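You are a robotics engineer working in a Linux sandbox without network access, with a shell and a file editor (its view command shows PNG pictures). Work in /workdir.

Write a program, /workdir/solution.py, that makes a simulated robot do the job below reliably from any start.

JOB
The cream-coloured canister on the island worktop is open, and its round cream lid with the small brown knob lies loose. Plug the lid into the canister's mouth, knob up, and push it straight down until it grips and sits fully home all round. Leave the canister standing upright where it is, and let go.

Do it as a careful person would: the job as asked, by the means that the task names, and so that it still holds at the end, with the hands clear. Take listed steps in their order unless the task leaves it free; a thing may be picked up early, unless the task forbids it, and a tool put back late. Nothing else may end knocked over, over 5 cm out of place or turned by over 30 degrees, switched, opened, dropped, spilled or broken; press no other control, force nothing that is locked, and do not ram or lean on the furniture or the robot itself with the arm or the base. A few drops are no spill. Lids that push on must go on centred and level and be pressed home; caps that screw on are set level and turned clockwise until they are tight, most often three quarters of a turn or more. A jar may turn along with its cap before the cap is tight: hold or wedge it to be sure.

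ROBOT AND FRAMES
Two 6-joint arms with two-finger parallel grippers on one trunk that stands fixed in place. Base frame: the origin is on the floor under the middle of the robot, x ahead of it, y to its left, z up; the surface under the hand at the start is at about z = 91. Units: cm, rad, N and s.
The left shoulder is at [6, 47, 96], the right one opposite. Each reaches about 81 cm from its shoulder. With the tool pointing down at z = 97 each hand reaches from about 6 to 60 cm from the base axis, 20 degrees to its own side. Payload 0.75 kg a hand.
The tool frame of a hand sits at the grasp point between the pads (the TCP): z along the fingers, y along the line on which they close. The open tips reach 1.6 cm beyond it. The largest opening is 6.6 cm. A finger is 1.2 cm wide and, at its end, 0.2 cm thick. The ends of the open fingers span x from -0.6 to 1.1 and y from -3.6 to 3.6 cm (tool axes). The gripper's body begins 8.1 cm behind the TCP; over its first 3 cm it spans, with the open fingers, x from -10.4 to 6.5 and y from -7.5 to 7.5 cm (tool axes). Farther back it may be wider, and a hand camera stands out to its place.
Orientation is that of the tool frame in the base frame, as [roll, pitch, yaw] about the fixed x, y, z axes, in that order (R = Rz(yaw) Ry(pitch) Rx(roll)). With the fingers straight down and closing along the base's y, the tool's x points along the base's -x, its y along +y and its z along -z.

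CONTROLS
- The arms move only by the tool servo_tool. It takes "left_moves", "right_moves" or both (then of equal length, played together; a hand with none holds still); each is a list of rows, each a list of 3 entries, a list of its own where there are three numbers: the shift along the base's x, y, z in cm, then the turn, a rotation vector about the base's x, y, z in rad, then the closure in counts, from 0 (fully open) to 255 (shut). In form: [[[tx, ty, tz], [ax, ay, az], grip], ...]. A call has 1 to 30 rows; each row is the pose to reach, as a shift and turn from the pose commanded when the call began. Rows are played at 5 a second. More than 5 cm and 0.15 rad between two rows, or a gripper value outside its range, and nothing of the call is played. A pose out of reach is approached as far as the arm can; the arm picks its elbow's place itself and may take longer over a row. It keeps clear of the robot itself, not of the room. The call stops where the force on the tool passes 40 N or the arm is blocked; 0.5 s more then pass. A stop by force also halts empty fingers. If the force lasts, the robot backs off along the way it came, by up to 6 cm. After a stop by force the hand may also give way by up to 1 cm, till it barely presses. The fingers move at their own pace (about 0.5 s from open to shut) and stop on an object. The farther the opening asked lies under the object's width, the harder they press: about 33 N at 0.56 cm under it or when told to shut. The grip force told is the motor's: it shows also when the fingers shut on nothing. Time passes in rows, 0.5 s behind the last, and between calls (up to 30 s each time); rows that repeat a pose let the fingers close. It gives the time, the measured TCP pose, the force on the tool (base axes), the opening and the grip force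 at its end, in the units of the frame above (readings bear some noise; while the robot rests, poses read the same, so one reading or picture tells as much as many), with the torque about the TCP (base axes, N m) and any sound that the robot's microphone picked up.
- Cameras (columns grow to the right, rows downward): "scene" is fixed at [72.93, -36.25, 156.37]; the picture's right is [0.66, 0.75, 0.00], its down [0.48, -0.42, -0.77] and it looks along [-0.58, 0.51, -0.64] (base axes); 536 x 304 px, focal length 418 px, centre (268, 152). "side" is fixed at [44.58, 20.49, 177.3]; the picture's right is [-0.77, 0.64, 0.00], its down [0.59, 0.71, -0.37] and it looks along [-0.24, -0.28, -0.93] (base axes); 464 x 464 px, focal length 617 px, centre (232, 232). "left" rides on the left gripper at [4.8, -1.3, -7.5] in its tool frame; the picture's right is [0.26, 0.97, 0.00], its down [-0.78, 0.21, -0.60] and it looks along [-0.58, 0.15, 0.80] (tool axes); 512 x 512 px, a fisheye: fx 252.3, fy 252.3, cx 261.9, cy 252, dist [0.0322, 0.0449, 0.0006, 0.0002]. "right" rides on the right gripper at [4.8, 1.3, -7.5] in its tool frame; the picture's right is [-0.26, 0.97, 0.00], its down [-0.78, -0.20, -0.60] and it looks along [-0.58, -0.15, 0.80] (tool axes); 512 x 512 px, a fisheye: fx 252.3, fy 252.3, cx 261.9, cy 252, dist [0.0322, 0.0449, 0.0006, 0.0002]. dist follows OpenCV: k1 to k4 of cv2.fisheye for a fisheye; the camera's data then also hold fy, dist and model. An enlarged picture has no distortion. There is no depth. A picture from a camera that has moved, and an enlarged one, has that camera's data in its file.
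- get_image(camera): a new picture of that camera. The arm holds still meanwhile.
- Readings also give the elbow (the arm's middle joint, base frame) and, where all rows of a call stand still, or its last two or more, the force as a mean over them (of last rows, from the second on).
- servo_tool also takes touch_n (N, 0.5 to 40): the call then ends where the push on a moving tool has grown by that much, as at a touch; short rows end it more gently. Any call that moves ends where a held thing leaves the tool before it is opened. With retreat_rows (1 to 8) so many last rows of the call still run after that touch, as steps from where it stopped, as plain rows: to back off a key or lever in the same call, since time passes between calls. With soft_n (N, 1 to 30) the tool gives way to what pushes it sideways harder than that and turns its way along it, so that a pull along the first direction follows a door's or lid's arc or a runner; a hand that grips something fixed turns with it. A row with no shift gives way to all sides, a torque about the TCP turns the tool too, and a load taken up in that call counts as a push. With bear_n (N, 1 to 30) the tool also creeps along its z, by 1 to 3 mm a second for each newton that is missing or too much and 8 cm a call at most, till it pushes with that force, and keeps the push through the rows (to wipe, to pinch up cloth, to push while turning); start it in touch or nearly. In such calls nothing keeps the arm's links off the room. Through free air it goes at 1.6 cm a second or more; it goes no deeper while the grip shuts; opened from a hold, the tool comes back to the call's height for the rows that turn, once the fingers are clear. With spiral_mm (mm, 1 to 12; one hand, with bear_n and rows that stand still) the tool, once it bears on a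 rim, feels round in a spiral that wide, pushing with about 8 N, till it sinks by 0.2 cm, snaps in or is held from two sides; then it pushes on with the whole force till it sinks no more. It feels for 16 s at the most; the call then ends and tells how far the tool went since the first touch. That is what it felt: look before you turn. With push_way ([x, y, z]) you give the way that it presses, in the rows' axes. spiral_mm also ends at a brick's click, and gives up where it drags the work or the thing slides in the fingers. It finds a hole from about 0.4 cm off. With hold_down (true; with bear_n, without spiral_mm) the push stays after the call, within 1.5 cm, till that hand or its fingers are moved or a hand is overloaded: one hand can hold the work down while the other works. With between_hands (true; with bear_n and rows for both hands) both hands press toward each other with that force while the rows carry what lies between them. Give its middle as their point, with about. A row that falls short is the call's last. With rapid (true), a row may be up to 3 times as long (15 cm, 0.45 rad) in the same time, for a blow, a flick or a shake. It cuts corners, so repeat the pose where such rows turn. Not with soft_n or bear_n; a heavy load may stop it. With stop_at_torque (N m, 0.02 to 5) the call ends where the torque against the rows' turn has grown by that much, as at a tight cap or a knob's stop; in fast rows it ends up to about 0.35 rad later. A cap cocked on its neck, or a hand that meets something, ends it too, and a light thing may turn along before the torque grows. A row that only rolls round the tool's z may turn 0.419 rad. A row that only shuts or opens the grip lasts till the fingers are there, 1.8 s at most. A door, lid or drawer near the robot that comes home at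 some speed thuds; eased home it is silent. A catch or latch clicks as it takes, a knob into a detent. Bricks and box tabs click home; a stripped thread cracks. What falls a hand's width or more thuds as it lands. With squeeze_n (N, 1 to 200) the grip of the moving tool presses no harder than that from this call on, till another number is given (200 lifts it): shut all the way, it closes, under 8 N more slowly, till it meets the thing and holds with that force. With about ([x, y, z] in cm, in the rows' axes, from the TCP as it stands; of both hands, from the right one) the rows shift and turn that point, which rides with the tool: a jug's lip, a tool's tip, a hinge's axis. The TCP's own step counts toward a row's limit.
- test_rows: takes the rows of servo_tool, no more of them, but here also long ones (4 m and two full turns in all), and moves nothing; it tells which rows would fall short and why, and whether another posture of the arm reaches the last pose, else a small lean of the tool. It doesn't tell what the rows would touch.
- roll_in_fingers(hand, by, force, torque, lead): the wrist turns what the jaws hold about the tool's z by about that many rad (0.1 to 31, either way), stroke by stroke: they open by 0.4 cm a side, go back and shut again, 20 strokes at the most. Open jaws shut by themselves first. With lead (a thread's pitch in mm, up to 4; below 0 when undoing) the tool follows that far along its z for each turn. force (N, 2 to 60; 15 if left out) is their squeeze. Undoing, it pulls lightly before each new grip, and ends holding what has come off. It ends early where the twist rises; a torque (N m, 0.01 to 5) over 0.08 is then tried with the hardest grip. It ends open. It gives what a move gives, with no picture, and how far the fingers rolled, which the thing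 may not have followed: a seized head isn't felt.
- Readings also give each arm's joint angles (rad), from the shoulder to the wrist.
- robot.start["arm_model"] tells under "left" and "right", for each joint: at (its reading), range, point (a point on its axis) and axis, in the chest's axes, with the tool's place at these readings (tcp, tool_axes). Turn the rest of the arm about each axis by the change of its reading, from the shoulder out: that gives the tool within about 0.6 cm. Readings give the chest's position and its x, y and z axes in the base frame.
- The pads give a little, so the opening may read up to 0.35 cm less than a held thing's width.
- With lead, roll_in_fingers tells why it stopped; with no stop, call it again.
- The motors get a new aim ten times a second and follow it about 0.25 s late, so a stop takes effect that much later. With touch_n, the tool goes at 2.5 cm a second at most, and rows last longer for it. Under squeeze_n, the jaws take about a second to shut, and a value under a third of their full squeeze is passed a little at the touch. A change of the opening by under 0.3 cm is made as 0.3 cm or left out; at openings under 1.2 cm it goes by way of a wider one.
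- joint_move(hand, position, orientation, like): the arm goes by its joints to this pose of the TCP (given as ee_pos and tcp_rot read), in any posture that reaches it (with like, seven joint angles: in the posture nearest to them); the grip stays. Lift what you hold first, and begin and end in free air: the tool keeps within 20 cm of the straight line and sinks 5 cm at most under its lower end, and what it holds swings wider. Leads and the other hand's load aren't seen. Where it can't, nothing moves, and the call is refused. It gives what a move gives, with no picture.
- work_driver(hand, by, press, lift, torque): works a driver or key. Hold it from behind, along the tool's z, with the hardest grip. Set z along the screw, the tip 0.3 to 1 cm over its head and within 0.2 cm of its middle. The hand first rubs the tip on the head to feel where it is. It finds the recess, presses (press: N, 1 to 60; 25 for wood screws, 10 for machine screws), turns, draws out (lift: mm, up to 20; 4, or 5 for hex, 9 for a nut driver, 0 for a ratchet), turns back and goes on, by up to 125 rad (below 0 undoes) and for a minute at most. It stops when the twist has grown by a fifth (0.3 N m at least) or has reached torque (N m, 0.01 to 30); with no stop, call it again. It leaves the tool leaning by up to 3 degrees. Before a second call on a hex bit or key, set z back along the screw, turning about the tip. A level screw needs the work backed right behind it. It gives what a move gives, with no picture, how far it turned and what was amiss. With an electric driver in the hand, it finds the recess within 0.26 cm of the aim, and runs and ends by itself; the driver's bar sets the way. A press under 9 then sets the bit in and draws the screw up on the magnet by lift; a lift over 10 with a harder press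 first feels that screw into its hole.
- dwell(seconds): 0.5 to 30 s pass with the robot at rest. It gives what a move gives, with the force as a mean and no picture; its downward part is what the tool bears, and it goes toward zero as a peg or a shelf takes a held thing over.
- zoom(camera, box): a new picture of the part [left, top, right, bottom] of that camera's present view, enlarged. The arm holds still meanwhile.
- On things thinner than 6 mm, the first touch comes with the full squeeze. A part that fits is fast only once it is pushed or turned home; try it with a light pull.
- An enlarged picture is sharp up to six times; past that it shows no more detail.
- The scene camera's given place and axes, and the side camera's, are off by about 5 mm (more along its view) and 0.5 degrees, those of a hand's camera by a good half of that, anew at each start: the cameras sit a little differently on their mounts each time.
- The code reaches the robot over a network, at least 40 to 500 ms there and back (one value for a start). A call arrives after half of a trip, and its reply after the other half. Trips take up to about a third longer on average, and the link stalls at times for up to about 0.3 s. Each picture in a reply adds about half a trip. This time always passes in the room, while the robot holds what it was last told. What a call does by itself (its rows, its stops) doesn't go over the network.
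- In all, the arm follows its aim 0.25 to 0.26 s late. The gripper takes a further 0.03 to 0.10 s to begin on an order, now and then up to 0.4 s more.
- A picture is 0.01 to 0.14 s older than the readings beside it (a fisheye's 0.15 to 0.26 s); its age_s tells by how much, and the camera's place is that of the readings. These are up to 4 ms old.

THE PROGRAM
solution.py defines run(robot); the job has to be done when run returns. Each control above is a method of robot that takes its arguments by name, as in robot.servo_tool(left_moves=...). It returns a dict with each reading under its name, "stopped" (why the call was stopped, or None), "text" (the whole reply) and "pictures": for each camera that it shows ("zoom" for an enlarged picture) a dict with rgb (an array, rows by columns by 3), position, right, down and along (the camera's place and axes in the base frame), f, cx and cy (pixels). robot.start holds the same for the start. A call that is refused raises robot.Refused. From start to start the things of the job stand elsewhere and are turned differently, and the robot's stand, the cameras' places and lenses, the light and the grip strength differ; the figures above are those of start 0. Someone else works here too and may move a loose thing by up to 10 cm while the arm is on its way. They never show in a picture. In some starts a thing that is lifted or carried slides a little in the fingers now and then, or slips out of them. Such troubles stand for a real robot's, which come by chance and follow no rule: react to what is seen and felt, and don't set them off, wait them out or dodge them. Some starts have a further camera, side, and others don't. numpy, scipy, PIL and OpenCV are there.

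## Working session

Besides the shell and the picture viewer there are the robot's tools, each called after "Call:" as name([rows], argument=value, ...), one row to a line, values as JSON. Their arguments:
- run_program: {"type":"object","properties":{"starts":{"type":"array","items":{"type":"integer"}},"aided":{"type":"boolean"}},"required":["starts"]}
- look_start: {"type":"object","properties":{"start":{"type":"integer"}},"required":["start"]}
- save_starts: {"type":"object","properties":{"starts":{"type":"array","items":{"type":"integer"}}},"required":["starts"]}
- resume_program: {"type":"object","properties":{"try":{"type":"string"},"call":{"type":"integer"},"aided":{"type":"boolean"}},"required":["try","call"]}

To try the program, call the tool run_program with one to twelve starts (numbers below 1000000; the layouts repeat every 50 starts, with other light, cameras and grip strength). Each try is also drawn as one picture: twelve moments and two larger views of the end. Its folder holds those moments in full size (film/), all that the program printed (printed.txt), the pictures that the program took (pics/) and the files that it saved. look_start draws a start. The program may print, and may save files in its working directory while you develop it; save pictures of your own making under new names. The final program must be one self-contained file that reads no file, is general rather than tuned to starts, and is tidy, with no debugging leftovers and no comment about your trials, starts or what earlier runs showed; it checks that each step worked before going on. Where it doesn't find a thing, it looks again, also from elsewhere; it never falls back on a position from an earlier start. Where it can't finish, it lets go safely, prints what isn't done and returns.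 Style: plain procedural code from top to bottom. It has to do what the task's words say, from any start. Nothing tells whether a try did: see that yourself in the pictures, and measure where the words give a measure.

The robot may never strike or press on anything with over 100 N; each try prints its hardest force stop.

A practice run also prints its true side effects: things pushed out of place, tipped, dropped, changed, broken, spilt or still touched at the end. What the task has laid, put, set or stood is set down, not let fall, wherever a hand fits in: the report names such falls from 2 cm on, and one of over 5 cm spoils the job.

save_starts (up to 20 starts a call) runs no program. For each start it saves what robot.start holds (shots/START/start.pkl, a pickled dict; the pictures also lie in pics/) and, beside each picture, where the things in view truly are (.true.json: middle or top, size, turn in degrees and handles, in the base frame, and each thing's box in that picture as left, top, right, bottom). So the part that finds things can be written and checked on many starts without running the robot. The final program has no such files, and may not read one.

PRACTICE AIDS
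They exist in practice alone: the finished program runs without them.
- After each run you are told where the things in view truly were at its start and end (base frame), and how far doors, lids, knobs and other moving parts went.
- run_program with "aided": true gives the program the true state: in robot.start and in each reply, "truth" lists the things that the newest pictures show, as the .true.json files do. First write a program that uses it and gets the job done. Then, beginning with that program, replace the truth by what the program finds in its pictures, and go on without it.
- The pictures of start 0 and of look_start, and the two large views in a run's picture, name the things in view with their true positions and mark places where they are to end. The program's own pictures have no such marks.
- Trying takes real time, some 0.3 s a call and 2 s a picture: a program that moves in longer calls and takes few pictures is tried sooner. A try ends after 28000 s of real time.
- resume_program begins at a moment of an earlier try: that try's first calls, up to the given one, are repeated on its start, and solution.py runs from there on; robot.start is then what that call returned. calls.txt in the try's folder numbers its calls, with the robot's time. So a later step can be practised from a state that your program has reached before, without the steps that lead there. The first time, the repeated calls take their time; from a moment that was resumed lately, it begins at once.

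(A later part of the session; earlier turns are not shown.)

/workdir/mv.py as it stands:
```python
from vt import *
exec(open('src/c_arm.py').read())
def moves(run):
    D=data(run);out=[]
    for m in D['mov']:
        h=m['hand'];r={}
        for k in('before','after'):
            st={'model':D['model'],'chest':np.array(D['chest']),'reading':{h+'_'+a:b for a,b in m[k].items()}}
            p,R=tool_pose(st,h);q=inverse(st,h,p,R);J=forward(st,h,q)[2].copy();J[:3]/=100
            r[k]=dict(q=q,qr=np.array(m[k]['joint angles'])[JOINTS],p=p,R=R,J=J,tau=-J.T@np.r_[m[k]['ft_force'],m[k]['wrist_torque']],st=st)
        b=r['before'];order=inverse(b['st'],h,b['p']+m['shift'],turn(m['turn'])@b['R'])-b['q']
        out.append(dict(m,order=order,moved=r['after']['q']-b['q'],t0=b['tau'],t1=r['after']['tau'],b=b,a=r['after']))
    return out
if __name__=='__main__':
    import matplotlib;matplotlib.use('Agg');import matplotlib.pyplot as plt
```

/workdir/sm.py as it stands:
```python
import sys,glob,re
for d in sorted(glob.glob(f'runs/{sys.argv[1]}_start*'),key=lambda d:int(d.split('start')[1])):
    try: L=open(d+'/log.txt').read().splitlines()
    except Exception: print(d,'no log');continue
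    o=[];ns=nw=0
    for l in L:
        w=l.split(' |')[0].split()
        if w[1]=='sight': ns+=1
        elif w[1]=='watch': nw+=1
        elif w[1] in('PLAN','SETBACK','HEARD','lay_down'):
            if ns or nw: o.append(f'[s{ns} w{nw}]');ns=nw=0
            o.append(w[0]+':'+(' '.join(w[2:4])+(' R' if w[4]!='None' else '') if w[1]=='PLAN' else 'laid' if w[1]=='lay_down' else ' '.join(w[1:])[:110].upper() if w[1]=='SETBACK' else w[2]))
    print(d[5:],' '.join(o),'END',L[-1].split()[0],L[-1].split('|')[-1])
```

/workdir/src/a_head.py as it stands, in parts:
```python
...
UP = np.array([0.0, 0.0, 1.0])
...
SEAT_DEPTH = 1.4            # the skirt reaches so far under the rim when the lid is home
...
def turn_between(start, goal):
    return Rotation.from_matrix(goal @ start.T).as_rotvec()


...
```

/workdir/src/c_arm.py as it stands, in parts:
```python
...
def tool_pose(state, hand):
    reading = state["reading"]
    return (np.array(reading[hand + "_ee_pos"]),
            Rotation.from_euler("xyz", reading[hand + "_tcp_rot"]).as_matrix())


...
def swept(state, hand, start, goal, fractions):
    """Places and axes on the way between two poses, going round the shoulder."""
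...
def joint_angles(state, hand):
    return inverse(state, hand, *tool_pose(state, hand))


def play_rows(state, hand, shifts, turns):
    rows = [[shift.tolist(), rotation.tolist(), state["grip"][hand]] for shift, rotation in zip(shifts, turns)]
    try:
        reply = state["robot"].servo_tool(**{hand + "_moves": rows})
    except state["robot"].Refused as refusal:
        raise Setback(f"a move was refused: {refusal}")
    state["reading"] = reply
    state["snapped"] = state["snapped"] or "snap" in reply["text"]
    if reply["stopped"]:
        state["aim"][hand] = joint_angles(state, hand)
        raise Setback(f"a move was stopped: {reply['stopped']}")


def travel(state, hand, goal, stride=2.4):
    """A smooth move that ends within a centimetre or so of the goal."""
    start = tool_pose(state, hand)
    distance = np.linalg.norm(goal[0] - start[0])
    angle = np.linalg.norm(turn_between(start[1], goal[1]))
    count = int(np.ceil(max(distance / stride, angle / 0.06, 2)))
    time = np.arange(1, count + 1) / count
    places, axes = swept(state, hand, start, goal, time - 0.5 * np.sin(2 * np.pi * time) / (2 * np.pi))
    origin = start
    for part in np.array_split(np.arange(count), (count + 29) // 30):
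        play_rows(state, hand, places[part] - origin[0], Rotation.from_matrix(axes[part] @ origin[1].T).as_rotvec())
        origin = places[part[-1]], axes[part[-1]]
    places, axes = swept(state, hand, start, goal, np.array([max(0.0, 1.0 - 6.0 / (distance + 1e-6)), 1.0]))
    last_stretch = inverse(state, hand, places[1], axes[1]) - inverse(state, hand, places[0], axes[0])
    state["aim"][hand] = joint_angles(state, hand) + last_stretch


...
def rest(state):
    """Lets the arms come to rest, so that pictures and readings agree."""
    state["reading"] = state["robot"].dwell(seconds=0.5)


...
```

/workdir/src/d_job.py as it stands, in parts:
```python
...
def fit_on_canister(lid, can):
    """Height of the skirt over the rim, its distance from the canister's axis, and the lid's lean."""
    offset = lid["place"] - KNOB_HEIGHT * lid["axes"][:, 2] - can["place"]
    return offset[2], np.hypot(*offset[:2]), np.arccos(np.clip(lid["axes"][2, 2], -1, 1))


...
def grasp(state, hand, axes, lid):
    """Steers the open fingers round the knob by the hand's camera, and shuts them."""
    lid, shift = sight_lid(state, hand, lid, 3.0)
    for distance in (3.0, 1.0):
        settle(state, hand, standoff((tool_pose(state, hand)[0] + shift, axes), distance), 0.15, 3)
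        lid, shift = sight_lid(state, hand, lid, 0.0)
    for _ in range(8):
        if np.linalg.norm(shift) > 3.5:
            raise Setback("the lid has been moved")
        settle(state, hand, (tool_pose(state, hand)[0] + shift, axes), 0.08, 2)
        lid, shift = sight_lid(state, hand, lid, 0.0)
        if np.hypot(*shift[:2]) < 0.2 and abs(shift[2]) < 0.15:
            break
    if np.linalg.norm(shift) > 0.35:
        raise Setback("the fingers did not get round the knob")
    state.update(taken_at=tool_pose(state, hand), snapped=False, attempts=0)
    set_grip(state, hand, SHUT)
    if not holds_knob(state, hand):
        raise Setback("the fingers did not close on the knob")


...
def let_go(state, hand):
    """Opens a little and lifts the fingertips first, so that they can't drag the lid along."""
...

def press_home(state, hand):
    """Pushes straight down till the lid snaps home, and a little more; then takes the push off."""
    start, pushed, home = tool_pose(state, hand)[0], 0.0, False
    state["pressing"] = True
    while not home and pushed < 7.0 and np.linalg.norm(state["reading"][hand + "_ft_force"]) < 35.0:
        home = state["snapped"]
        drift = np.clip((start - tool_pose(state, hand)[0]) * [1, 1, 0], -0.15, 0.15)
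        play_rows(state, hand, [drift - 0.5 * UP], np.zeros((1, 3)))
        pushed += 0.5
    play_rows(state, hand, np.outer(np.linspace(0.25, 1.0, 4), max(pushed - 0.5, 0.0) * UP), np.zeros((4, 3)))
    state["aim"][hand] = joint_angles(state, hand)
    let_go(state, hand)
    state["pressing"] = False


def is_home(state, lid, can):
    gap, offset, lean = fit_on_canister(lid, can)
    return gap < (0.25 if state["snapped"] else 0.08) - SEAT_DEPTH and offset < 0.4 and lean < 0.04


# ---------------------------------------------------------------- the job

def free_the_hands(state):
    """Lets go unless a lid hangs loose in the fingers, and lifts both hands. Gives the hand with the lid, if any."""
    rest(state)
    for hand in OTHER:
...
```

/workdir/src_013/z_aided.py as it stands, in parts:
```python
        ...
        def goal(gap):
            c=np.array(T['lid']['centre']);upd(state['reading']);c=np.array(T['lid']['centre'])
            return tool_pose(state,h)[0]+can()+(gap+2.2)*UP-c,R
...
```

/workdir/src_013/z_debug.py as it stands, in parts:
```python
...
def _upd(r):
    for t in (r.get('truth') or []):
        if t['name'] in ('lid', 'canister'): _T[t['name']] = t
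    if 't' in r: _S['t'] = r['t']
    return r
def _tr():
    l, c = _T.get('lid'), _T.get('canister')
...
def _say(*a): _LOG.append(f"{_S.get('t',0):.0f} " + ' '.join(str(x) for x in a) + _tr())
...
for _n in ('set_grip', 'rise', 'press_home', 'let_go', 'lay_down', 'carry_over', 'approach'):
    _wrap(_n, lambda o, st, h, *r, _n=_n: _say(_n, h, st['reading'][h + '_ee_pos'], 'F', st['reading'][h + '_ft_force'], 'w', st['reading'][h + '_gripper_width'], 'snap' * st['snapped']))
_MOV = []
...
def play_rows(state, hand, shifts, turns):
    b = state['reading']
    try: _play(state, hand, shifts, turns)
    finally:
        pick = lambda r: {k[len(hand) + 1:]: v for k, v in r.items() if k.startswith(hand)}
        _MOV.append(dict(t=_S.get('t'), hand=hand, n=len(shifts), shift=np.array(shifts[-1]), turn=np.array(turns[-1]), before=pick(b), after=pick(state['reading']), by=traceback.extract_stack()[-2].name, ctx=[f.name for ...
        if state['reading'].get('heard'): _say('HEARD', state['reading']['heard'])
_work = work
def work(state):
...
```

```bash
cd /workdir; python3 sm.py 014; cut -c1-150 runs/014_start34/log.txt | sed -n 1,45p
```

```text
014_start1 6:left 52 [s4 w6] 76:snap END 86  L[40.5, -3.5, 105.3]/0 C[40.5, -3.5]/0
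014_start2 6:left 64 [s4 w7] 104:snap END 116  L[44.9, -9.7, 105.3]/0 C[44.9, -9.7]/0
014_start3 6:right 52 [s5 w7] 103:snap END 113  L[39.1, -14.3, 105.3]/0 C[39.1, -14.3]/0
014_start9 5:left 40 R [s5 w0] 59:laid 68:right 46 [s4 w7] 136:snap 139:pop 140:snap END 145  L[50.9, -6.6, 105.2]/0 C[50.9, -6.6]/0
014_start15 7:right 52 [s4 w10] 125:snap END 136  L[29.9, -20.2, 105.3]/0 C[29.9, -20.2]/0
014_start18 6:left 40 R [s4 w0] 60:laid 70:right 52 [s4 w0] 100:SETBACK A MOVE WAS STOPPED: STOPPED IN ROW 7 (RIGHT HAND): THE HELD THING LEFT THE TOOL; THE COMMANDED POSE IS 111:right 52 [s5 w9] 204:snap END 213  L[47.3, -9.3, 105.3]/0 C[47.3, -9.3]/0
014_start23 4:left 46 [s4 w7] 70:snap 72:pop END 80  L[31.6, -9.1, 105.4]/0 C[31.6, -9.1]/0
014_start27 5:left 34 R [s4 w0] 51:laid 60:right 46 [s4 w8] 143:snap 146:pop 147:snap END 152  L[41.5, -10.6, 105.2]/0 C[41.5, -10.5]/0
014_start30 5:left 58 [s4 w9] 100:snap END 110  L[39.4, -9.6, 105.3]/0 C[39.4, -9.6]/0
014_start34 5:left 40 R [s4 w0] 54:laid 64:right 46 64:SETBACK A MOVE WAS REFUSED: ROW 12 STEPS FARTHER THAN A ROW CAN; NOTHING MOVED ['FETCH', 'G', 'APPROACH', 'TRA 71:right 46 71:SETBACK A MOVE WAS REFUSED: ROW 12 STEPS FARTHER THAN A ROW CAN; NOTHING MOVED ['FETCH', 'G', 'APPROACH', 'TRA 78:right 46 78:SETBACK A MOVE WAS REFUSED: ROW 12 STEPS FARTHER THAN A ROW CAN; NOTHING MOVED ['FETCH', 'G', 'APPROACH', 'TRA 85:right 46 85:SETBACK A MOVE WAS REFUSED: ROW 12 STEPS FARTHER THAN A ROW CAN; NOTHING MOVED ['FETCH', 'G', 'APPROACH', 'TRA 92:right 46 92:SETBACK A MOVE WAS REFUSED: ROW 12 STEPS FARTHER THAN A ROW CAN; NOTHING MOVED ['FETCH', 'G', 'APPROACH', 'TRA 100:right 46 100:SETBACK A MOVE WAS REFUSED: ROW 12 STEPS FARTHER THAN A ROW CAN; NOTHING MOVED ['FETCH', 'G', 'APPROACH', 'TRA 107:right 46 107:SETBACK A MOVE WAS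 REFUSED: ROW 12 STEPS FARTHER THAN A ROW CAN; NOTHING MOVED ['FETCH', 'G', 'APPROACH', 'TRA 114:right 46 114:SETBACK A MOVE WAS REFUSED: ROW 12 STEPS FARTHER THAN A ROW CAN; NOTHING MOVED ['FETCH', 'G', 'APPROACH', 'TRA 121:right 46 121:SETBACK A MOVE WAS REFUSED: ROW 12 STEPS FARTHER THAN A ROW CAN; NOTHING MOVED ['FETCH', 'G', 'APPROACH', 'TRA END 125  L[50.1, 3.6, 93.2]/0 C[61.2, -24.8]/0
014_start43 6:left 52 [s4 w6] 93:snap END 105  L[45.1, -3.0, 105.3]/0 C[45.1, -3.0]/0
014_start44 5:left 40 [s4 w6] 67:snap END 77  L[41.0, 3.5, 105.2]/0 C[41.0, 3.5]/0
1 rise left [30.0, 47.02, 115.87] F [-0.6, -1.0, -2.1] w 6.6  C[61.2, -24.8]/0
1 rise right [20.88, -69.46, 114.58] F [-1.8, 0.9, -3.0] w 6.6  C[61.2, -24.8]/0
2 spot_lid ['scene', 'side'] [55.2  7.5 94.8] 89/97/0/0 96/99/0/0 C[61.2, -24.8]/0
5  fit_can [ 62.1 -24.3 104.5] [ 61.37 -24.38 104.5 ] [('scene', 1), ('side', 1)] C[61.2, -24.8]/0
5 PLAN left 40 [49.8  3.1 95.7] 265 C[61.2, -24.8]/0
5 rise right [20.89, -69.45, 114.6] F [-2.6, 1.3, -1.9] w 6.6  C[61.2, -24.8]/0
5 rise left [30.0, 47.03, 115.88] F [-0.5, -0.1, -1.1] w 6.6  C[61.2, -24.8]/0
12 spot_lid ['scene', 'side'] [55.2  7.5 94.8] 89/97/0/0 96/91/0/0 | L[55.0, 7.0, 93.2]/0 C[61.2, -24.8]/0
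12  fit_can [ 62.1 -24.3 104.5] [ 61.4  -24.39 104.5 ] [('scene', 1), ('side', 1)] | L[55.0, 7.0, 93.2]/0 C[61.2, -24.8]/0
17 approach left [52.16, 9.87, 102.42] F [1.8, -1.6, 6.4] w 6.6  | L[55.0, 7.0, 93.2]/0 C[61.2, -24.8]/0
18  sight [ 2.57 -3.2  -6.38] 75/91/0/0 fing 0.98 | L[55.0, 7.0, 93.2]/0 C[61.2, -24.8]/0
24  sight [ 1.47 -1.26 -2.72] 76/70/0/0 fing 0.98 | L[55.0, 7.0, 93.2]/0 C[61.2, -24.8]/0
28  sight [ 0.39 -0.34 -1.09] 90/71/0/0 fing 0.98 | L[55.0, 7.0, 93.2]/0 C[61.2, -24.8]/0
30  sight [-0.09  0.08  0.04] 91/70/0/0 fing 0.98 | L[55.0, 7.0, 93.2]/0 C[61.2, -24.8]/0
32 set_grip left [54.69, 6.49, 95.92] F [-10.7, 9.9, -0.9] w 1.96  | L[55.1, 6.9, 93.2]/0 C[61.2, -24.8]/0
32  fit_can [ 62.1 -24.3 104.5] [ 61.46 -24.45 104.5 ] [('scene', 1), ('side', 1)] | L[55.1, 6.9, 93.2]/0 C[61.2, -24.8]/0
48 set_grip left [49.78, 3.05, 95.62] F [3.7, -3.3, 12.8] w 2.88  | L[50.2, 3.6, 93.2]/0 C[61.2, -24.8]/0
52 set_grip left [49.68, 2.97, 96.28] F [4.6, -6.6, -6.9] w 6.56  | L[50.1, 3.6, 93.2]/0 C[61.2, -24.8]/0
54 let_go left [46.99, 5.55, 104.35] F [14.9, -15.4, 2.1] w 6.56  | L[50.1, 3.6, 93.2]/0 C[61.2, -24.8]/0
54 lay_down left [46.99, 5.55, 104.35] F [14.9, -15.4, 2.1] w 6.56  | L[50.1, 3.6, 93.2]/0 C[61.2, -24.8]/0
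55 rise left [46.78, 5.78, 113.22] F [-9.0, 9.3, -9.6] w 6.56  | L[50.1, 3.6, 93.2]/0 C[61.2, -24.8]/0
60 rise left [32.5, 42.07, 118.54] F [10.0, -3.4, 8.5] w 6.56  | L[50.1, 3.6, 93.2]/0 C[61.2, -24.8]/0
60 rise right [20.9, -69.44, 114.61] F [-0.1, 0.8, -0.8] w 6.6  | L[50.1, 3.6, 93.2]/0 C[61.2, -24.8]/0
61 spot_lid ['scene', 'side'] [50.2  4.1 94.8] 90/96/0/0 97/99/0/0 | L[50.1, 3.6, 93.2]/0 C[61.2, -24.8]/0
64  fit_can [ 62.1 -24.3 104.5] [ 61.36 -24.37 104.5 ] [('scene', 1), ('side', 1)] | L[50.1, 3.6, 93.2]/0 C[61.2, -24.8]/0
64 PLAN right 46 None 262 | L[50.1, 3.6, 93.2]/0 C[61.2, -24.8]/0
64 rise left [32.45, 42.09, 118.49] F [8.3, -3.4, 6.5] w 6.56  | L[50.1, 3.6, 93.2]/0 C[61.2, -24.8]/0
64 rise right [20.9, -69.44, 114.61] F [0.3, -0.9, 0.6] w 6.6  | L[50.1, 3.6, 93.2]/0 C[61.2, -24.8]/0
64 SETBACK a move was refused: row 12 steps farther than a row can; nothing moved ['fetch', 'g', 'approach', 'travel', 'play_rows', 'play_rows'] | L[5
67 rise left [32.4, 42.09, 118.47] F [7.3, -2.6, 4.3] w 6.56  | L[50.1, 3.6, 93.2]/0 C[61.2, -24.8]/0
67 rise right [20.9, -69.44, 114.61] F [0.6, 0.2, -0.5] w 6.6  | L[50.1, 3.6, 93.2]/0 C[61.2, -24.8]/0
68 spot_lid ['scene', 'side'] [50.3  4.1 94.8] 91/97/0/0 96/99/0/0 | L[50.1, 3.6, 93.2]/0 C[61.2, -24.8]/0
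71  fit_can [ 62.1 -24.3 104.5] [ 61.36 -24.37 104.5 ] [('scene', 1), ('side', 1)] | L[50.1, 3.6, 93.2]/0 C[61.2, -24.8]/0
71 PLAN right 46 None 259 | L[50.1, 3.6, 93.2]/0 C[61.2, -24.8]/0
71 rise left [32.37, 42.1, 118.47] F [6.7, -1.9, 3.7] w 6.56  | L[50.1, 3.6, 93.2]/0 C[61.2, -24.8]/0
71 rise right [20.9, -69.44, 114.61] F [0.3, 0.0, 0.6] w 6.6  | L[50.1, 3.6, 93.2]/0 C[61.2, -24.8]/0
71 SETBACK a move was refused: row 12 steps farther than a row can; nothing moved ['fetch', 'g', 'approach', 'travel', 'play_rows', 'play_rows'] | L[5
74 rise left [32.34, 42.12, 118.46] F [5.8, -1.7, 2.2] w 6.56  | L[50.1, 3.6, 93.2]/0 C[61.2, -24.8]/0
74 rise right [20.9, -69.44, 114.61] F [0.1, 0.4, -1.1] w 6.6  | L[50.1, 3.6, 93.2]/0 C[61.2, -24.8]/0
75 spot_lid ['scene', 'side'] [50.2  4.1 94.8] 90/96/0/0 97/99/0/0 | L[50.1, 3.6, 93.2]/0 C[61.2, -24.8]/0
78  fit_can [ 62.1 -24.3 104.5] [ 61.36 -24.38 104.5 ] [('scene', 1), ('side', 1)] | L[50.1, 3.6, 93.2]/0 C[61.2, -24.8]/0
78 PLAN right 46 None 267 | L[50.1, 3.6, 93.2]/0 C[61.2, -24.8]/0
78 rise left [32.31, 42.13, 118.47] F [5.7, -1.5, 1.9] w 6.56  | L[50.1, 3.6, 93.2]/0 C[61.2, -24.8]/0
78 rise right [20.9, -69.44, 114.61] F [-0.2, 1.5, 0.3] w 6.6  | L[50.1, 3.6, 93.2]/0 C[61.2, -24.8]/0
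78 SETBACK a move was refused: row 12 steps farther than a row can; nothing moved ['fetch', 'g', 'approach', 'travel', 'play_rows', 'play_rows'] | L[5
```

```bash
cd /workdir && cat > t16.py <<'E'
from mv import *
import sys
for run in sys.argv[1:]:
    print(run);M=moves(run);i=[k for k,m in enumerate(M) if m['by']=='press_home']
    for m in M[i[0]-1:i[-1]+5]:
        print(' ',m['by'][:6],m['shift'].round(1),(m['a']['p']-m['b']['p']).round(2),'rot',np.degrees(turn_between(m['b']['R'],m['a']['R'])).round(1),np.round(m['after']['ft_force']),m['after']['gripper_width'],m['heard'] or '',m['truth']['lid']['centre'],m['truth']['lid']['tilt'],m['truth']['canister']['tilt'])
E
python3 t16.py 014_start9 014_start23 014_start27; tail -n 3 runs/014_start23/log.txt; for i in 1 2 3 15 18 30 43 44; do tail -n 1 runs/014_start$i/log.txt | cut -c1-140; done
```

```text
014_start9
  nudge [-0.2  0.4 -0.4] [ 0.04  0.15 -0.34] rot [ 0.3 -0.3 -0.1] [4. 3. 7.] 1.95  [51.1, -6.4, 106.0] 1 0
  press_ [ 0.   0.  -0.5] [ 0.04  0.04 -0.34] rot [ 0.  -0.1 -0. ] [4. 2. 8.] 1.95  [51.1, -6.4, 105.6] 1 0
  press_ [-0.  -0.  -0.5] [ 0.1   0.07 -0.33] rot [ 0.3 -0.4 -0. ] [12. 10. 15.] 1.95 snap [51.2, -6.4, 105.3] 1 0
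  press_ [-0.1 -0.1 -0.5] [-0.12 -0.07 -0.04] rot [ 0.5 -0.6 -0. ] [14. 11. 18.] 1.95  [51.2, -6.4, 105.3] 1 0
  press_ [0. 0. 1.] [-0.24 -0.19 -0.02] rot [-0.9  0.9  0. ] [-13. -13.  -8.] 1.95 pop [50.9, -6.6, 105.3] 1 0
  set_gr [0. 0. 0.] [-0.14  0.05 -0.16] rot [-0.   0.5  0.4] [-13. -12.  -6.] 2.85 snap [50.9, -6.6, 105.2] 0 0
  nudge [-0. -0.  1.] [-0.02 -0.01  1.01] rot [ 0.   0.  -0.1] [-15. -14.  -9.] 2.85  [50.9, -6.6, 105.2] 0 0
  set_gr [0. 0. 0.] [0.01 0.02 0.04] rot [ 0.1 -0.1  0. ] [-15. -12.  -7.] 6.57  [50.9, -6.6, 105.2] 0 0
  travel [-3.7 -3.4  6.7] [-3.06 -2.67  5.02] rot [-1.1  1.3 -0. ] [ 9.  7. -1.] 6.57  [50.9, -6.6, 105.2] 0 0
014_start23
  nudge [-0.2  0.5  2. ] [ 0.01  0.02 -0.37] rot [0.2 0.1 0. ] [  9. -19.   4.] 2.01  [31.7, -9.3, 105.8] 0 0
  press_ [ 0.   0.  -0.5] [-0.02  0.05 -0.4 ] rot [0. 0. 0.] [ 12. -22.   6.] 2.01  [31.7, -9.3, 105.4] 0 0
  press_ [ 0.  -0.1 -0.5] [ 0.02 -0.04 -0.05] rot [-0.5 -0.2 -0. ] [  9. -22.   8.] 2.01  [31.7, -9.3, 105.4] 0 0
  press_ [ 0.  -0.  -0.5] [ 0.    0.02 -0.01] rot [-0.5 -0.2  0. ] [ 10. -20.   9.] 2.01  [31.7, -9.3, 105.4] 0 0
  press_ [ 0.  -0.  -0.5] [-0.03  0.05 -0.09] rot [-0.4 -0.3 -0. ] [ 10. -19.  10.] 2.01 snap [31.7, -9.3, 105.3] 0 0
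  press_ [ 0.  -0.1 -0.5] [ 0.01  0.   -0.01] rot [-0.5 -0.2 -0. ] [  8. -17.  12.] 2.01  [31.7, -9.3, 105.3] 0 0
  press_ [0. 0. 2.] [-0.09  0.21  1.25] rot [0.7 0.3 0.1] [ -8.  17. -10.] 2.01 pop [31.6, -9.0, 106.6] 0 0
  set_gr [0. 0. 0.] [-0.02  0.02  0.12] rot [0. 0. 0.] [-4. 11. -7.] 2.89  [31.6, -9.1, 105.4] 0 0
  nudge [ 0.2 -0.3 -0.1] [ 0.11 -0.22  0.44] rot [ 0.1  0.  -0.1] [-9. 20. -9.] 2.89  [31.6, -9.1, 105.4] 0 0
  nudge [-0.5  0.9  2.4] [-0.17  0.25  0.74] rot [-0.2 -0.2  0.1] [  8. -18.   4.] 2.89  [31.6, -9.1, 105.4] 0 0
  set_gr [0. 0. 0.] [-0.05  0.06  0.02] rot [-0.2 -0.1 -0.1] [ 12. -22.   8.] 6.6  [31.6, -9.1, 105.4] 0 0
014_start27
  nudge [-0.   0.1 -0.4] [-0.04  0.09 -0.28] rot [ 0.1 -0.1 -0. ] [ 1. -0.  7.] 1.78  [41.7, -10.3, 106.1] 0 0
  press_ [ 0.   0.  -0.5] [ 0.01  0.   -0.4 ] rot [0. 0. 0.] [1. 0. 7.] 1.78  [41.7, -10.3, 105.6] 0 0
  press_ [-0.   0.  -0.5] [ 0.08  0.08 -0.19] rot [ 0.3 -0.3 -0. ] [ 2.  2. 10.] 1.78  [41.8, -10.2, 105.4] 0 0
  press_ [-0.1 -0.1 -0.5] [ 0.03 -0.01 -0.12] rot [ 0.6 -0.6  0. ] [ 8.  4. 16.] 1.78 snap [41.8, -10.2, 105.3] 0 0
  press_ [-0.1 -0.1 -0.5] [-0.05 -0.04  0.  ] rot [ 0.4 -0.4 -0.1] [ 9.  6. 17.] 1.78  [41.8, -10.3, 105.3] 0 0
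  press_ [0.  0.  1.5] [-0.31 -0.24 -0.04] rot [-1.2  1.3 -0.1] [ -9. -11.  -6.] 1.78 pop [41.5, -10.5, 105.2] 0 0
  set_gr [0. 0. 0.] [-0.13  0.12  0.02] rot [0.2 0.3 0.6] [-11.  -9.  -6.] 2.88 snap [41.5, -10.6, 105.2] 0 0
  nudge [-0.1 -0.1  2.1] [0.04 0.08 0.92] rot [0.  0.1 0.1] [-5. -3. -7.] 2.88  [41.5, -10.6, 105.2] 0 0
  set_gr [0. 0. 0.] [ 0.03 -0.02  0.12] rot [-0.1 -0.2 -0. ] [-4. -3. -8.] 6.58  [41.5, -10.6, 105.2] 0 0
  travel [-3.3 -3.6  6.8] [-2.97 -3.16  6.15] rot [-0.5  0.3 -0.1] [ 2.  0. -8.] 6.58  [41.5, -10.6, 105.2] 0 0
78 let_go left [29.65, -3.95, 117.25] F [2.6, -4.1, -3.8] w 6.6 snap | L[31.6, -9.1, 105.4]/0 C[31.6, -9.1]/0
78 press_home left [29.65, -3.95, 117.25] F [2.6, -4.1, -3.8] w 6.6 snap | L[31.6, -9.1, 105.4]/0 C[31.6, -9.1]/0
80  watch gap -1.30 off 0.03 lean 0.3 err [-0.02  0.02  0.  ] 96/57/0/90 97/86/0/99 82/34/0/58 | L[31.6, -9.1, 105.4]/0 C[31.6, -9.1]/0
86  watch gap -1.46 off 0.06 lean 0.0 err [-0.06 -0.02 -0.06] 49/61/0/97 97/65/0/99 95/86/0/99 | L[40.5, -3.5, 105.3]/0 C[40.5, -3.5]/0
116  watch gap -1.41 off 0.02 lean 0.4 err [ 0.   -0.02 -0.01] 12/17/0/84 82/68/0/98 86/51/0/49 | L[44.9, -9.7, 105.3]/0 C[44.9, -9.7]/0
113  watch gap -1.42 off 0.02 lean 0.2 err [-0.01 -0.03 -0.02] 98/62/0/87 91/67/0/95 90/51/0/81 | L[39.1, -14.3, 105.3]/0 C[39.1, -14.3]/0
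136  watch gap -1.39 off 0.04 lean 0.3 err [-0.01 -0.05  0.01] 97/60/0/57 92/60/0/65 91/69/0/99 | L[29.9, -20.2, 105.3]/0 C[29.9, -20.2]/0
213  watch gap -1.40 off 0.04 lean 0.2 err [-0.01 -0.04  0.  ] 98/65/0/87 97/69/0/94 94/82/0/98 | L[47.3, -9.3, 105.3]/0 C[47.3, -9.3]/0
110  watch gap -1.43 off 0.01 lean 0.3 err [ 0.02  0.01 -0.03] 91/62/0/94 97/96/0/99 | L[39.4, -9.6, 105.3]/0 C[39.4, -9.6]/0
105  watch gap -1.15 off 0.13 lean 0.4 err [0.08 0.08 0.25] 50/78/0/93 95/65/0/99 58/48/0/12 | L[45.1, -3.0, 105.3]/0 C[45.1, -3.0]/0
77  watch gap -1.42 off 0.03 lean 0.3 err [-0.01  0.03  0.08] 93/57/0/94 94/78/0/99 36/29/0/63 | L[41.0, 3.5, 105.2]/0 C[41.0, 3.5]/0
```

```bash
cd /workdir && python3 - <<'E'
p='src/c_arm.py';s=open(p).read()
s=s.replace('''def play_rows(state''','''def note_reply(state, reply):
    """Keeps the readings, and tells from the last sound whether the lid's seal has snapped in or popped out."""
    state["reading"] = reply
    heard = str(reply.get("heard"))
    if "snap" in heard or "pop" in heard:
        state["seated"] = heard.rfind("snap") > heard.rfind("pop")
    return reply


def play_rows(state''',1)
s=s.replace('''        reply = state["robot"].servo_tool(**{hand + "_moves": rows})
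''','''        reply = note_reply(state, state["robot"].servo_tool(**{hand + "_moves": rows}))
''').replace('''    state["reading"] = reply
    state["snapped"] = state["snapped"] or "snap" in reply["text"]
''','')
s=s.replace('''    state["reading"] = state["robot"].dwell(seconds=0.5)''','''    note_reply(state, state["robot"].dwell(seconds=0.5))''')
s=s.replace('''    distance = np.linalg.norm(goal[0] - start[0])
    angle = np.linalg.norm(turn_between(start[1], goal[1]))
    count = int(np.ceil(max(distance / stride, angle / 0.06, 2)))
''','''    places, axes = swept(state, hand, start, goal, np.linspace(0, 1, 11))
    distance = 10 * np.linalg.norm(np.diff(places, axis=0), axis=1).max()
    angle = 10 * max(np.linalg.norm(turn_between(*pair)) for pair in zip(axes, axes[1:]))
    count = int(np.ceil(max(distance / stride, angle / 0.06, 2)))
''')
open(p,'w').write(s)
p='src/d_job.py';s=open(p).read()
old=s[s.index('def press_home'):s.index('# ---------------------------------------------------------------- the job')]
s=s.replace(old,'''def press_home(state, hand):
    """Pushes straight down till the lid snaps home, or with full force, and lets go while still pushing lightly."""
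    start, pushed, done = tool_pose(state, hand)[0], 0.0, False
    state["pressing"] = True
    while not done:
        done = state["seated"]
        drift = np.clip((start - tool_pose(state, hand)[0]) * [1, 1, 0], -0.15, 0.15)
        play_rows(state, hand, [drift - 0.5 * UP], np.zeros((1, 3)))
        pushed += 0.5
        if pushed > 7.0 or np.linalg.norm(state["reading"][hand + "_ft_force"]) > 35.0:
            state["seated"], done = state["seated"] or pushed > 4.0, True
    spring = pushed - (start - tool_pose(state, hand)[0])[2]
    if spring > 2.5:
        play_rows(state, hand, np.outer(np.linspace(0.25, 1.0, 4), (spring - 2.0) * UP), np.zeros((4, 3)))
    state["aim"][hand] = joint_angles(state, hand)
    let_go(state, hand)
    state["pressing"] = False


def is_home(state, lid, can):
    gap, offset, lean = fit_on_canister(lid, can)
    return state["seated"] and gap < 0.35 - SEAT_DEPTH and offset < 0.4 and lean < 0.05


''')
s=s.replace('"snapped"','"seated"').replace('snapped=False','seated=False')
open(p,'w').write(s)
p='src/z_debug.py';s=open(p).read()
s=s.replace("'snapped'","'seated'").replace("    if 't' in r: _S['t'] = r['t']\n","    if 't' in r: _S['t'] = r['t']\n    if r.get('heard'): _say('HEARD', r['heard'], 'pic' * bool(r.get('pictures')), 'ft' * ('left_ft_force' in r))\n").replace("        if state['reading'].get('heard'): _say('HEARD', state['reading']['heard'])\n","")
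open(p,'w').write(s)
E
sh build.sh
cat > t17.py <<'E'
from mv import *
import sys
for run in sys.argv[1:]:
    M=moves(run);print(run)
    for m in M:
        if m['by']=='nudge' and 'lower_onto_rim' in m['ctx']: print('  %.0f'%m['t'],'S' if 'settle' in m['ctx'] else ' ',m['shift'].round(1),(m['a']['p']-m['b']['p']).round(2),(1e3*m['order']).round().astype(int),(1e3*m['moved']).round().astype(int))
E
python3 t17.py 014_start23 014_start15; grep -h watch runs/014_start15/log.txt runs/014_start2/log.txt | cut -c1-130
```

```text
1118 final.py
014_start23
  45   [ 0.5  0.8 -0.2] [ 0.6   0.04 -1.98] [-16 -40  81  10 -67 -14] [-13  -2  69  16 -64 -21]
  48   [ 0.4 -0.7 -2.5] [ 0.07 -0.02 -0.74] [  0  53 -21  -3  14   0] [-2 10  1  3  6 -3]
  50   [-0.1  0.  -1.5] [ 0.01  0.03 -0.95] [  2   2  37   0 -21   0] [  0   1  26  -1 -18   1]
  52   [ 0.1 -0.2 -0.5] [ 0.05 -0.08 -0.26] [  1   7   5   0 -12   0] [ -1   1  10   2 -14  -2]
  57   [-0.  -0.1 -0.4] [ 0.05 -0.1  -0.31] [  0   1  12   0 -13   0] [  0   3   7   0 -12   0]
  63   [-0.2  0.5  2. ] [ 0.01  0.02 -0.37] [  0 -42  18   0 -15   0] [ 0  1  9 -1 -6  1]
014_start15
  74 S [-0.1 -0.7 -0.4] [ 0.31 -0.19 -0.66] [ -8 -42  68 -13 -77  -6] [-11 -14  52   1 -79 -17]
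  75 S [ 0.3  0.6 -0.3] [-0.02  0.04 -0.05] [  8  31 -20 -13   7  12] [ 4  1  1 -9 -2  7]
  80   [-0.1 -0.1 -2.2] [-0.05 -0.03 -1.35] [  0   7  60   0 -49   0] [  1   3  41  -4 -40   3]
  84   [ 0.1 -0.1 -0.7] [ 0.13 -0.05 -0.61] [ -4   5  19   0 -22   0] [ -8   3  19  15 -25 -19]
  88 S [-0.4 -0.1  1.8] [-0.18  0.06  0.23] [ 11 -30 -20 -17  13  20] [ 8 -4 -5 -9  9 13]
  92   [-0.1 -0.2 -1.1] [-0.07 -0.07 -0.43] [ -5   0  33   7 -24  -8] [ -2  -2  16   7 -15  -3]
  96 S [ 0.5  0.4 -0. ] [ 0.24 -0.06  0.11] [ -5  29 -28   9  17 -11] [-11   3  -5  16  -1 -24]
  98 S [-0.2  0.2  0.3] [-0.08  0.04  0.23] [  9   0 -10 -10  12  17] [  6   2 -13 -14  21  15]
  102   [-0.1 -0.2 -1.4] [-0.14  0.07 -0.7 ] [  0   4  35   0 -25   0] [  8   2  22 -14 -22  19]
  109   [ 0.3 -0.1 -0.4] [ 0.15  0.05 -0.1 ] [-11   5  11  13 -18 -17] [ -7   4   3  16 -11 -24]
  116   [-0.  -0.1 -0.5] [ 0.04 -0.06 -0.59] [ -3   0  15   5 -13  -7] [ -2   4  16   1 -16   1]
70  watch gap 3.60 off 0.47 lean 2.5 err [ 0.01 -0.03  0.  ] 56/81/97/55 62/45/28/80 82/81/98/99 | L[29.6, -20.0, 110.3]/3 C[30.0,
76  watch gap 2.79 off 0.04 lean 0.2 err [ 0.03 -0.06 -0.01] 59/80/97/55 61/37/33/77 77/79/98/99 | L[30.0, -20.0, 109.5]/0 C[30.0,
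81  watch gap 1.32 off 0.03 lean 0.5 err [-0.01 -0.07  0.02] 58/83/97/55 59/35/24/78 76/76/98/99 | L[30.0, -20.0, 108.0]/1 C[30.0,
85  watch gap 0.60 off 0.19 lean 0.6 err [-0.   -0.05 -0.  ] 57/82/98/54 62/35/0/81 79/56/0/99 | L[30.2, -20.1, 107.3]/1 C[30.0, -
90  watch gap 0.91 off 0.08 lean 0.7 err [ 0.   -0.01 -0.09] 63/84/98/55 59/32/1/73 52/69/0/99 | L[30.0, -20.0, 107.7]/1 C[30.0, -
94  watch gap 0.37 off 0.16 lean 0.6 err [-0.04 -0.02  0.07] 60/77/98/55 56/36/0/82 79/57/0/99 | L[29.9, -20.1, 107.0]/1 C[30.0, -
99  watch gap 0.78 off 0.00 lean 0.9 err [ 0.03 -0.09 -0.02] 57/84/98/55 52/34/0/78 82/69/0/99 | L[30.0, -20.0, 107.5]/1 C[30.0, -
103  watch gap 0.06 off 0.19 lean 1.1 err [-0.04 -0.06  0.06] 65/57/0/56 56/33/0/80 79/55/0/99 | L[29.9, -20.0, 106.7]/1 C[30.0, -
110  watch gap -0.07 off 0.12 lean 0.7 err [-0.05 -0.07  0.03] 65/53/0/54 56/33/0/72 78/56/0/99 | L[30.1, -19.9, 106.6]/1 C[30.0, 
117  watch gap -0.74 off 0.03 lean 2.1 err [-0.06  0.03  0.06] 65/54/0/54 59/36/0/77 78/53/0/99 | L[30.1, -20.1, 105.9]/2 C[30.0, 
136  watch gap -1.39 off 0.04 lean 0.3 err [-0.01 -0.05  0.01] 97/60/0/57 92/60/0/65 91/69/0/99 | L[29.9, -20.2, 105.3]/0 C[29.9, 
66  watch gap 3.15 off 0.77 lean 0.7 err [0.03 0.03 0.05] 43/81/89/80 61/84/98/97 56/36/0/26 | L[44.7, -9.0, 109.8]/0 C[44.9, -9.7
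72  watch gap 1.57 off 0.16 lean 1.7 err [ 0.04 -0.02  0.07] 42/75/90/82 64/82/98/94 40/41/0/25 | L[44.8, -9.6, 108.2]/2 C[44.9, -
76  watch gap 0.75 off 0.26 lean 0.1 err [-0.01 -0.02  0.05] 23/75/90/82 67/75/0/98 58/40/0/17 | L[45.1, -9.5, 107.4]/0 C[44.9, -9
82  watch gap 0.73 off 0.08 lean 0.1 err [-0.06 -0.03  0.13] 28/73/94/84 57/75/88/94 55/38/0/6 | L[45.0, -9.6, 107.3]/0 C[44.9, -9
86  watch gap 0.25 off 0.10 lean 0.6 err [ 0.02 -0.    0.35] 52/48/0/79 66/54/0/94 56/30/0/22 | L[44.9, -9.6, 106.6]/0 C[44.9, -9.
92  watch gap -0.39 off 0.10 lean 0.8 err [ 0.02 -0.    0.31] 47/46/0/70 63/54/0/94 52/34/0/20 | L[44.8, -9.7, 106.0]/0 C[44.9, -9
98  watch gap -0.81 off 0.09 lean 0.8 err [ 0.   -0.03  0.29] 52/43/0/76 66/56/0/93 54/32/0/21 | L[44.9, -9.6, 105.6]/0 C[44.9, -9
116  watch gap -1.41 off 0.02 lean 0.4 err [ 0.   -0.02 -0.01] 12/17/0/84 82/68/0/98 86/51/0/49 | L[44.9, -9.7, 105.3]/0 C[44.9, -
```

Call:
run_program(starts=[34,23,104,106,107,108,110,111,112,113,114,116], aided=true)

```text
start 34: the program ran to its end; ended at 157 s after 176 calls; force stops 0; side effects: none; picture: runs/015_start34/film.png
truly, at the start (base frame, cm): canister middle [61.2, -24.8, 97.7], turned 129.0 degrees; wooden tray middle [54.8, 74.5, 94.1], turned -90.0 degrees
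truly, at the end (base frame, cm): canister middle [61.2, -24.8, 97.7], turned 129.0 degrees; lid middle [61.2, -24.8, 105.3], turned 148.0 degrees; candied orange slice middle [81.0, -15.3, 96.3], turned -53.0 degrees; candied orange slice middle [80.0, -11.1, 97.1], turned 80.0 degrees; candied orange slice middle [81.2, -10.5, 96.4], turned 18.0 degrees; candied orange slice middle [85.0, -19.4, 96.1], turned -92.0 degrees; candied orange slice middle [85.0, -13.5, 95.6], turned -118.0 degrees; candied orange slice middle [89.8, -20.5, 96.2], turned -161.0 degrees; candied orange slice middle [88.5, -15.6, 95.6], turned -26.0 degrees; white plate middle [88.1, -13.7, 96.4], turned 180.0 degrees; candied orange slice middle [86.9, -9.8, 95.6], turned 175.0 degrees; candied orange slice middle [92.8, -12.6, 95.6], turned 41.0 degrees; candied orange slice middle [91.8, -7.6, 96.3], turned 110.0 degrees
truly, parts that move: kitchen scale tare button slides from 0 (shut) to 2 (open) mm: -0 at the start, -0 to -0 on the way, -0 at the end
The lid is home on the canister.

start 23: the program ran to its end; ended at 78 s after 103 calls; force stops 0; side effects: none; picture: runs/015_start23/film.png
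truly, at the start (base frame, cm): canister middle [31.7, -9.3, 97.7], turned -72.0 degrees; lid middle [40.0, 12.0, 93.2], turned 180.0 degrees; candied orange slice middle [65.0, -6.1, 97.1], turned 80.0 degrees
truly, at the end (base frame, cm): canister middle [31.7, -9.3, 97.7], turned -73.0 degrees; lid middle [31.7, -9.3, 105.3], turned 177.0 degrees; candied orange slice middle [65.0, -6.1, 97.1], turned 80.0 degrees; candied orange slice middle [66.2, -5.5, 96.4], turned 18.0 degrees; candied orange slice middle [66.0, -10.3, 96.3], turned -53.0 degrees; candied orange slice middle [70.0, -8.4, 95.6], turned -118.0 degrees
The lid is home on the canister.

start 104: the program ran to its end; ended at 82 s after 106 calls; force stops 0; side effects: none; picture: runs/015_start104/film.png
truly, at the start (base frame, cm): canister middle [44.9, -30.5, 97.7], turned 96.0 degrees; wooden tray middle [39.8, 69.5, 94.1], turned -90.0 degrees; kitchen scale tare button middle [58.9, 39.0, 92.9], slid to -0.0 (shut 0.0, open 0.2); lid middle [40.0, 2.0, 93.2], turned 180.0 degrees
truly, at the end (base frame, cm): canister middle [45.0, -30.5, 97.7], turned 96.0 degrees; lid middle [45.0, -30.5, 105.3], turned 148.0 degrees; candied orange slice middle [66.0, -20.3, 96.3], turned -53.0 degrees; candied orange slice middle [65.0, -16.1, 97.1], turned 80.0 degrees; candied orange slice middle [66.2, -15.5, 96.4], turned 18.0 degrees; candied orange slice middle [70.0, -24.4, 96.1], turned -92.0 degrees; candied orange slice middle [70.0, -18.4, 95.6], turned -118.0 degrees; candied orange slice middle [74.8, -25.4, 96.2], turned -161.0 degrees; candied orange slice middle [73.5, -20.6, 95.6], turned -26.0 degrees; white plate middle [73.1, -18.7, 96.4],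 turned 180.0 degrees; candied orange slice middle [71.9, -14.8, 95.6], turned 175.0 degrees; candied orange slice middle [77.8, -17.6, 95.6], turned 41.0 degrees; candied orange slice middle [76.8, -12.5, 96.3], turned 110.0 degrees
truly, parts that move: kitchen scale tare button slides from 0 (shut) to 2 (open) mm: -0 at the start, -0 to -0 on the way, -0 at the end
The lid is home on the canister.

start 106: the program ran to its end; ended at 107 s after 117 calls; force stops 0; side effects: none; picture: runs/015_start106/film.png
truly, at the start (base frame, cm): canister middle [39.3, -4.0, 97.7], turned 145.0 degrees; lid middle [50.0, 12.0, 93.2], turned 180.0 degrees
truly, at the end (base frame, cm): canister middle [39.3, -4.0, 97.7], turned 145.0 degrees; lid middle [39.3, -4.0, 105.3], turned 176.0 degrees; candied orange slice middle [75.0, -6.1, 97.1], turned 80.0 degrees; candied orange slice middle [76.2, -5.5, 96.4], turned 18.0 degrees; candied orange slice middle [76.0, -10.3, 96.3], turned -53.0 degrees
The lid is home on the canister.

start 107: the program ran to its end; ended at 145 s after 166 calls; force stops 0; side effects: none; picture: runs/015_start107/film.png
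truly, at the start (base frame, cm): canister middle [46.4, -12.1, 97.7], turned 49.0 degrees; lid middle [40.0, 12.0, 93.2], turned 180.0 degrees; candied orange slice middle [65.0, -6.1, 97.1], turned 80.0 degrees; candied orange slice middle [66.0, -10.3, 96.3], turned -53.0 degrees; candied orange slice middle [66.2, -5.5, 96.4], turned 18.0 degrees; candied orange slice middle [70.0, -14.4, 96.1], turned -92.0 degrees
truly, at the end (base frame, cm): canister middle [46.4, -12.1, 97.7], turned 49.0 degrees; lid middle [46.4, -12.1, 105.3], turned 160.0 degrees; candied orange slice middle [65.0, -6.1, 97.1], turned 80.0 degrees; candied orange slice middle [66.0, -10.3, 96.3], turned -53.0 degrees; candied orange slice middle [66.2, -5.5, 96.4], turned 18.0 degrees; candied orange slice middle [70.0, -14.4, 96.1], turned -92.0 degrees; candied orange slice middle [70.0, -8.5, 95.6], turned -118.0 degrees; white plate middle [73.1, -8.7, 96.4], turned 180.0 degrees; candied orange slice middle [71.9, -4.8, 95.6], turned 175.0 degrees; candied orange slice middle [73.5, -10.6, 95.6], turned -26.0 degrees; candied orange slice middle [74.8, -15.5, 96.2], turned -161.0 degrees; candied orange slice middle [77.8, -7.6, 95.6], turned 41.0 degrees; candied orange slice middle [76.8, -2.6, 96.3], turned 110.0 degrees
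truly, parts that move: kitchen scale tare button slides from 0 (shut) to 2 (open) mm: -0 at the start, -0 to -0 on the way, -0 at the end
Starting over: a move was stopped: stopped in row 6 (right hand): the held thing left the tool; the commanded pose is now the measured one.
The lid is home on the canister.

start 108: the program ran to its end; ended at 119 s after 134 calls; force stops 0; side effects: none; picture: runs/015_start108/film.png
truly, at the start (base frame, cm): canister middle [34.1, -16.0, 97.7], turned 125.0 degrees; lid middle [40.0, 12.0, 93.2], turned 180.0 degrees; candied orange slice middle [65.0, -6.1, 97.1], turned 80.0 degrees; candied orange slice middle [66.0, -10.3, 96.3], turned -53.0 degrees; candied orange slice middle [66.2, -5.5, 96.4], turned 18.0 degrees
truly, at the end (base frame, cm): canister middle [34.1, -16.0, 97.7], turned 126.0 degrees; lid middle [34.1, -16.0, 105.3], turned -178.0 degrees; candied orange slice middle [65.0, -6.1, 97.1], turned 80.0 degrees; candied orange slice middle [66.0, -10.3, 96.3], turned -53.0 degrees; candied orange slice middle [66.2, -5.5, 96.4], turned 18.0 degrees; candied orange slice middle [70.0, -14.4, 96.1], turned -92.0 degrees
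The lid is home on the canister.

start 110: the program ran to its end; ended at 94 s after 114 calls; force stops 0; side effects: none; picture: runs/015_start110/film.png
truly, at the start (base frame, cm): canister middle [52.3, -21.6, 97.7], turned -67.0 degrees; kitchen scale tare button middle [63.9, 49.0, 92.9], slid to -0.0 (shut 0.0, open 0.2); lid middle [45.0, 12.0, 93.2], turned 180.0 degrees; wooden tray middle [44.8, 79.5, 94.1], turned -90.0 degrees
truly, at the end (base frame, cm): canister middle [52.3, -21.6, 97.7], turned -68.0 degrees; lid middle [52.3, -21.6, 105.3], turned 154.0 degrees; candied orange slice middle [71.0, -10.3, 96.3], turned -53.0 degrees; candied orange slice middle [70.0, -6.1, 97.1], turned 80.0 degrees; candied orange slice middle [75.0, -14.4, 96.1], turned -92.0 degrees; candied orange slice middle [71.2, -5.5, 96.4], turned 18.0 degrees; candied orange slice middle [75.0, -8.5, 95.6], turned -118.0 degrees; candied orange slice middle [79.8, -15.5, 96.2], turned -161.0 degrees; candied orange slice middle [78.5, -10.6, 95.6], turned -26.0 degrees; white plate middle [78.1, -8.7, 96.4], turned 180.0 degrees; candied orange slice middle [76.9, -4.8, 95.6], turned 175.0 degrees; candied orange slice middle [82.8, -7.6, 95.6], turned 41.0 degrees; candied orange slice middle [81.8, -2.6, 96.3], turned 110.0 degrees
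truly, parts that move: kitchen scale tare button slides from 0 (shut) to 2 (open) mm: -0 at the start, -0 to -0 on the way, -0 at the end
The lid is home on the canister.

start 111: the program ran to its end; ended at 155 s after 165 calls; force stops 0; side effects: none; picture: runs/015_start111/film.png
truly, at the start (base frame, cm): canister middle [38.1, -14.6, 97.7], turned -1.0 degrees; lid middle [50.0, 12.0, 93.2], turned 180.0 degrees
truly, at the end (base frame, cm): canister middle [38.2, -14.6, 97.7], turned -1.0 degrees; lid middle [38.2, -14.6, 105.3], turned -170.0 degrees
The lid is home on the canister.

start 112: the program ran to its end; ended at 161 s after 172 calls; force stops 0; side effects: none; picture: runs/015_start112/film.png
truly, at the start (base frame, cm): canister middle [52.9, -20.1, 97.7], turned -34.0 degrees; wooden tray middle [49.8, 79.5, 94.1], turned -90.0 degrees
truly, at the end (base frame, cm): canister middle [52.9, -20.1, 97.7], turned -34.0 degrees; lid middle [52.9, -20.1, 105.3], turned 144.0 degrees; candied orange slice middle [76.0, -10.3, 96.3], turned -53.0 degrees; candied orange slice middle [75.0, -6.1, 97.1], turned 80.0 degrees; candied orange slice middle [76.2, -5.5, 96.4], turned 18.0 degrees; candied orange slice middle [80.0, -14.4, 96.1], turned -92.0 degrees; candied orange slice middle [80.0, -8.5, 95.6], turned -118.0 degrees; candied orange slice middle [84.8, -15.5, 96.2], turned -161.0 degrees; candied orange slice middle [83.5, -10.6, 95.6], turned -26.0 degrees; white plate middle [83.1, -8.7, 96.4], turned 180.0 degrees; candied orange slice middle [81.9, -4.8, 95.6], turned 175.0 degrees
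truly, parts that move: kitchen scale tare button slides from 0 (shut) to 2 (open) mm: -0 at the start, -0 to -0 on the way, -0 at the end
The lid is home on the canister.

start 113: the program ran to its end; ended at 184 s after 166 calls; force stops 0; side effects: none; picture: runs/015_start113/film.png
truly, at the start (base frame, cm): canister middle [47.4, -18.8, 97.7], turned -9.0 degrees; lid middle [50.0, 17.0, 93.2], turned 180.0 degrees
truly, at the end (base frame, cm): canister middle [47.4, -18.8, 97.7], turned -8.0 degrees; lid middle [47.4, -18.8, 105.3], turned 143.0 degrees; candied orange slice middle [76.0, -5.3, 96.3], turned -53.0 degrees; candied orange slice middle [75.0, -1.1, 97.1], turned 80.0 degrees; candied orange slice middle [80.0, -9.4, 96.1], turned -92.0 degrees; candied orange slice middle [76.2, -0.5, 96.4], turned 18.0 degrees
truly, parts that move: kitchen scale tare button slides from 0 (shut) to 2 (open) mm: -0 at the start, -0 to -0 on the way, -0 at the end
The lid is home on the canister.

start 114: the program ran to its end; ended at 141 s after 169 calls; force stops 0; side effects: none; picture: runs/015_start114/film.png
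truly, at the start (base frame, cm): canister middle [49.0, -13.7, 97.7], turned 160.0 degrees; lid middle [50.0, 12.0, 93.2], turned 180.0 degrees
truly, at the end (base frame, cm): canister middle [49.1, -13.7, 97.7], turned 160.0 degrees; lid middle [49.1, -13.7, 105.3], turned 154.0 degrees; candied orange slice middle [75.0, -6.1, 97.1], turned 80.0 degrees; candied orange slice middle [76.0, -10.3, 96.3], turned -53.0 degrees; candied orange slice middle [76.2, -5.5, 96.4], turned 18.0 degrees; candied orange slice middle [80.0, -14.4, 96.1], turned -92.0 degrees; candied orange slice middle [80.0, -8.4, 95.6], turned -118.0 degrees; white plate middle [83.1, -8.7, 96.4], turned 180.0 degrees; candied orange slice middle [81.9, -4.8, 95.6], turned 175.0 degrees; candied orange slice middle [83.5, -10.6, 95.6], turned -26.0 degrees; candied orange slice middle [84.8, -15.4, 96.2], turned -161.0 degrees
The lid is home on the canister.

start 116: the program ran to its end; ended at 155 s after 150 calls; force stops 0; side effects: none; picture: runs/015_start116/film.png
truly, at the start (base frame, cm): canister middle [46.6, -19.9, 97.7], turned 145.0 degrees; lid middle [50.0, 12.0, 93.2], turned 180.0 degrees; wooden tray middle [49.8, 79.5, 94.1], turned -90.0 degrees
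truly, at the end (base frame, cm): canister middle [46.6, -19.9, 97.7], turned 145.0 degrees; lid middle [46.6, -19.9, 105.3], turned 151.0 degrees; candied orange slice middle [76.0, -10.3, 96.3], turned -53.0 degrees; candied orange slice middle [75.0, -6.1, 97.1], turned 80.0 degrees; candied orange slice middle [76.2, -5.5, 96.4], turned 18.0 degrees; candied orange slice middle [80.0, -14.4, 96.1], turned -92.0 degrees; candied orange slice middle [80.0, -8.5, 95.6], turned -118.0 degrees
truly, parts that move: kitchen scale tare button slides from 0 (shut) to 2 (open) mm: -0 at the start, -0 to -0 on the way, -0 at the end
The lid is home on the canister.
```

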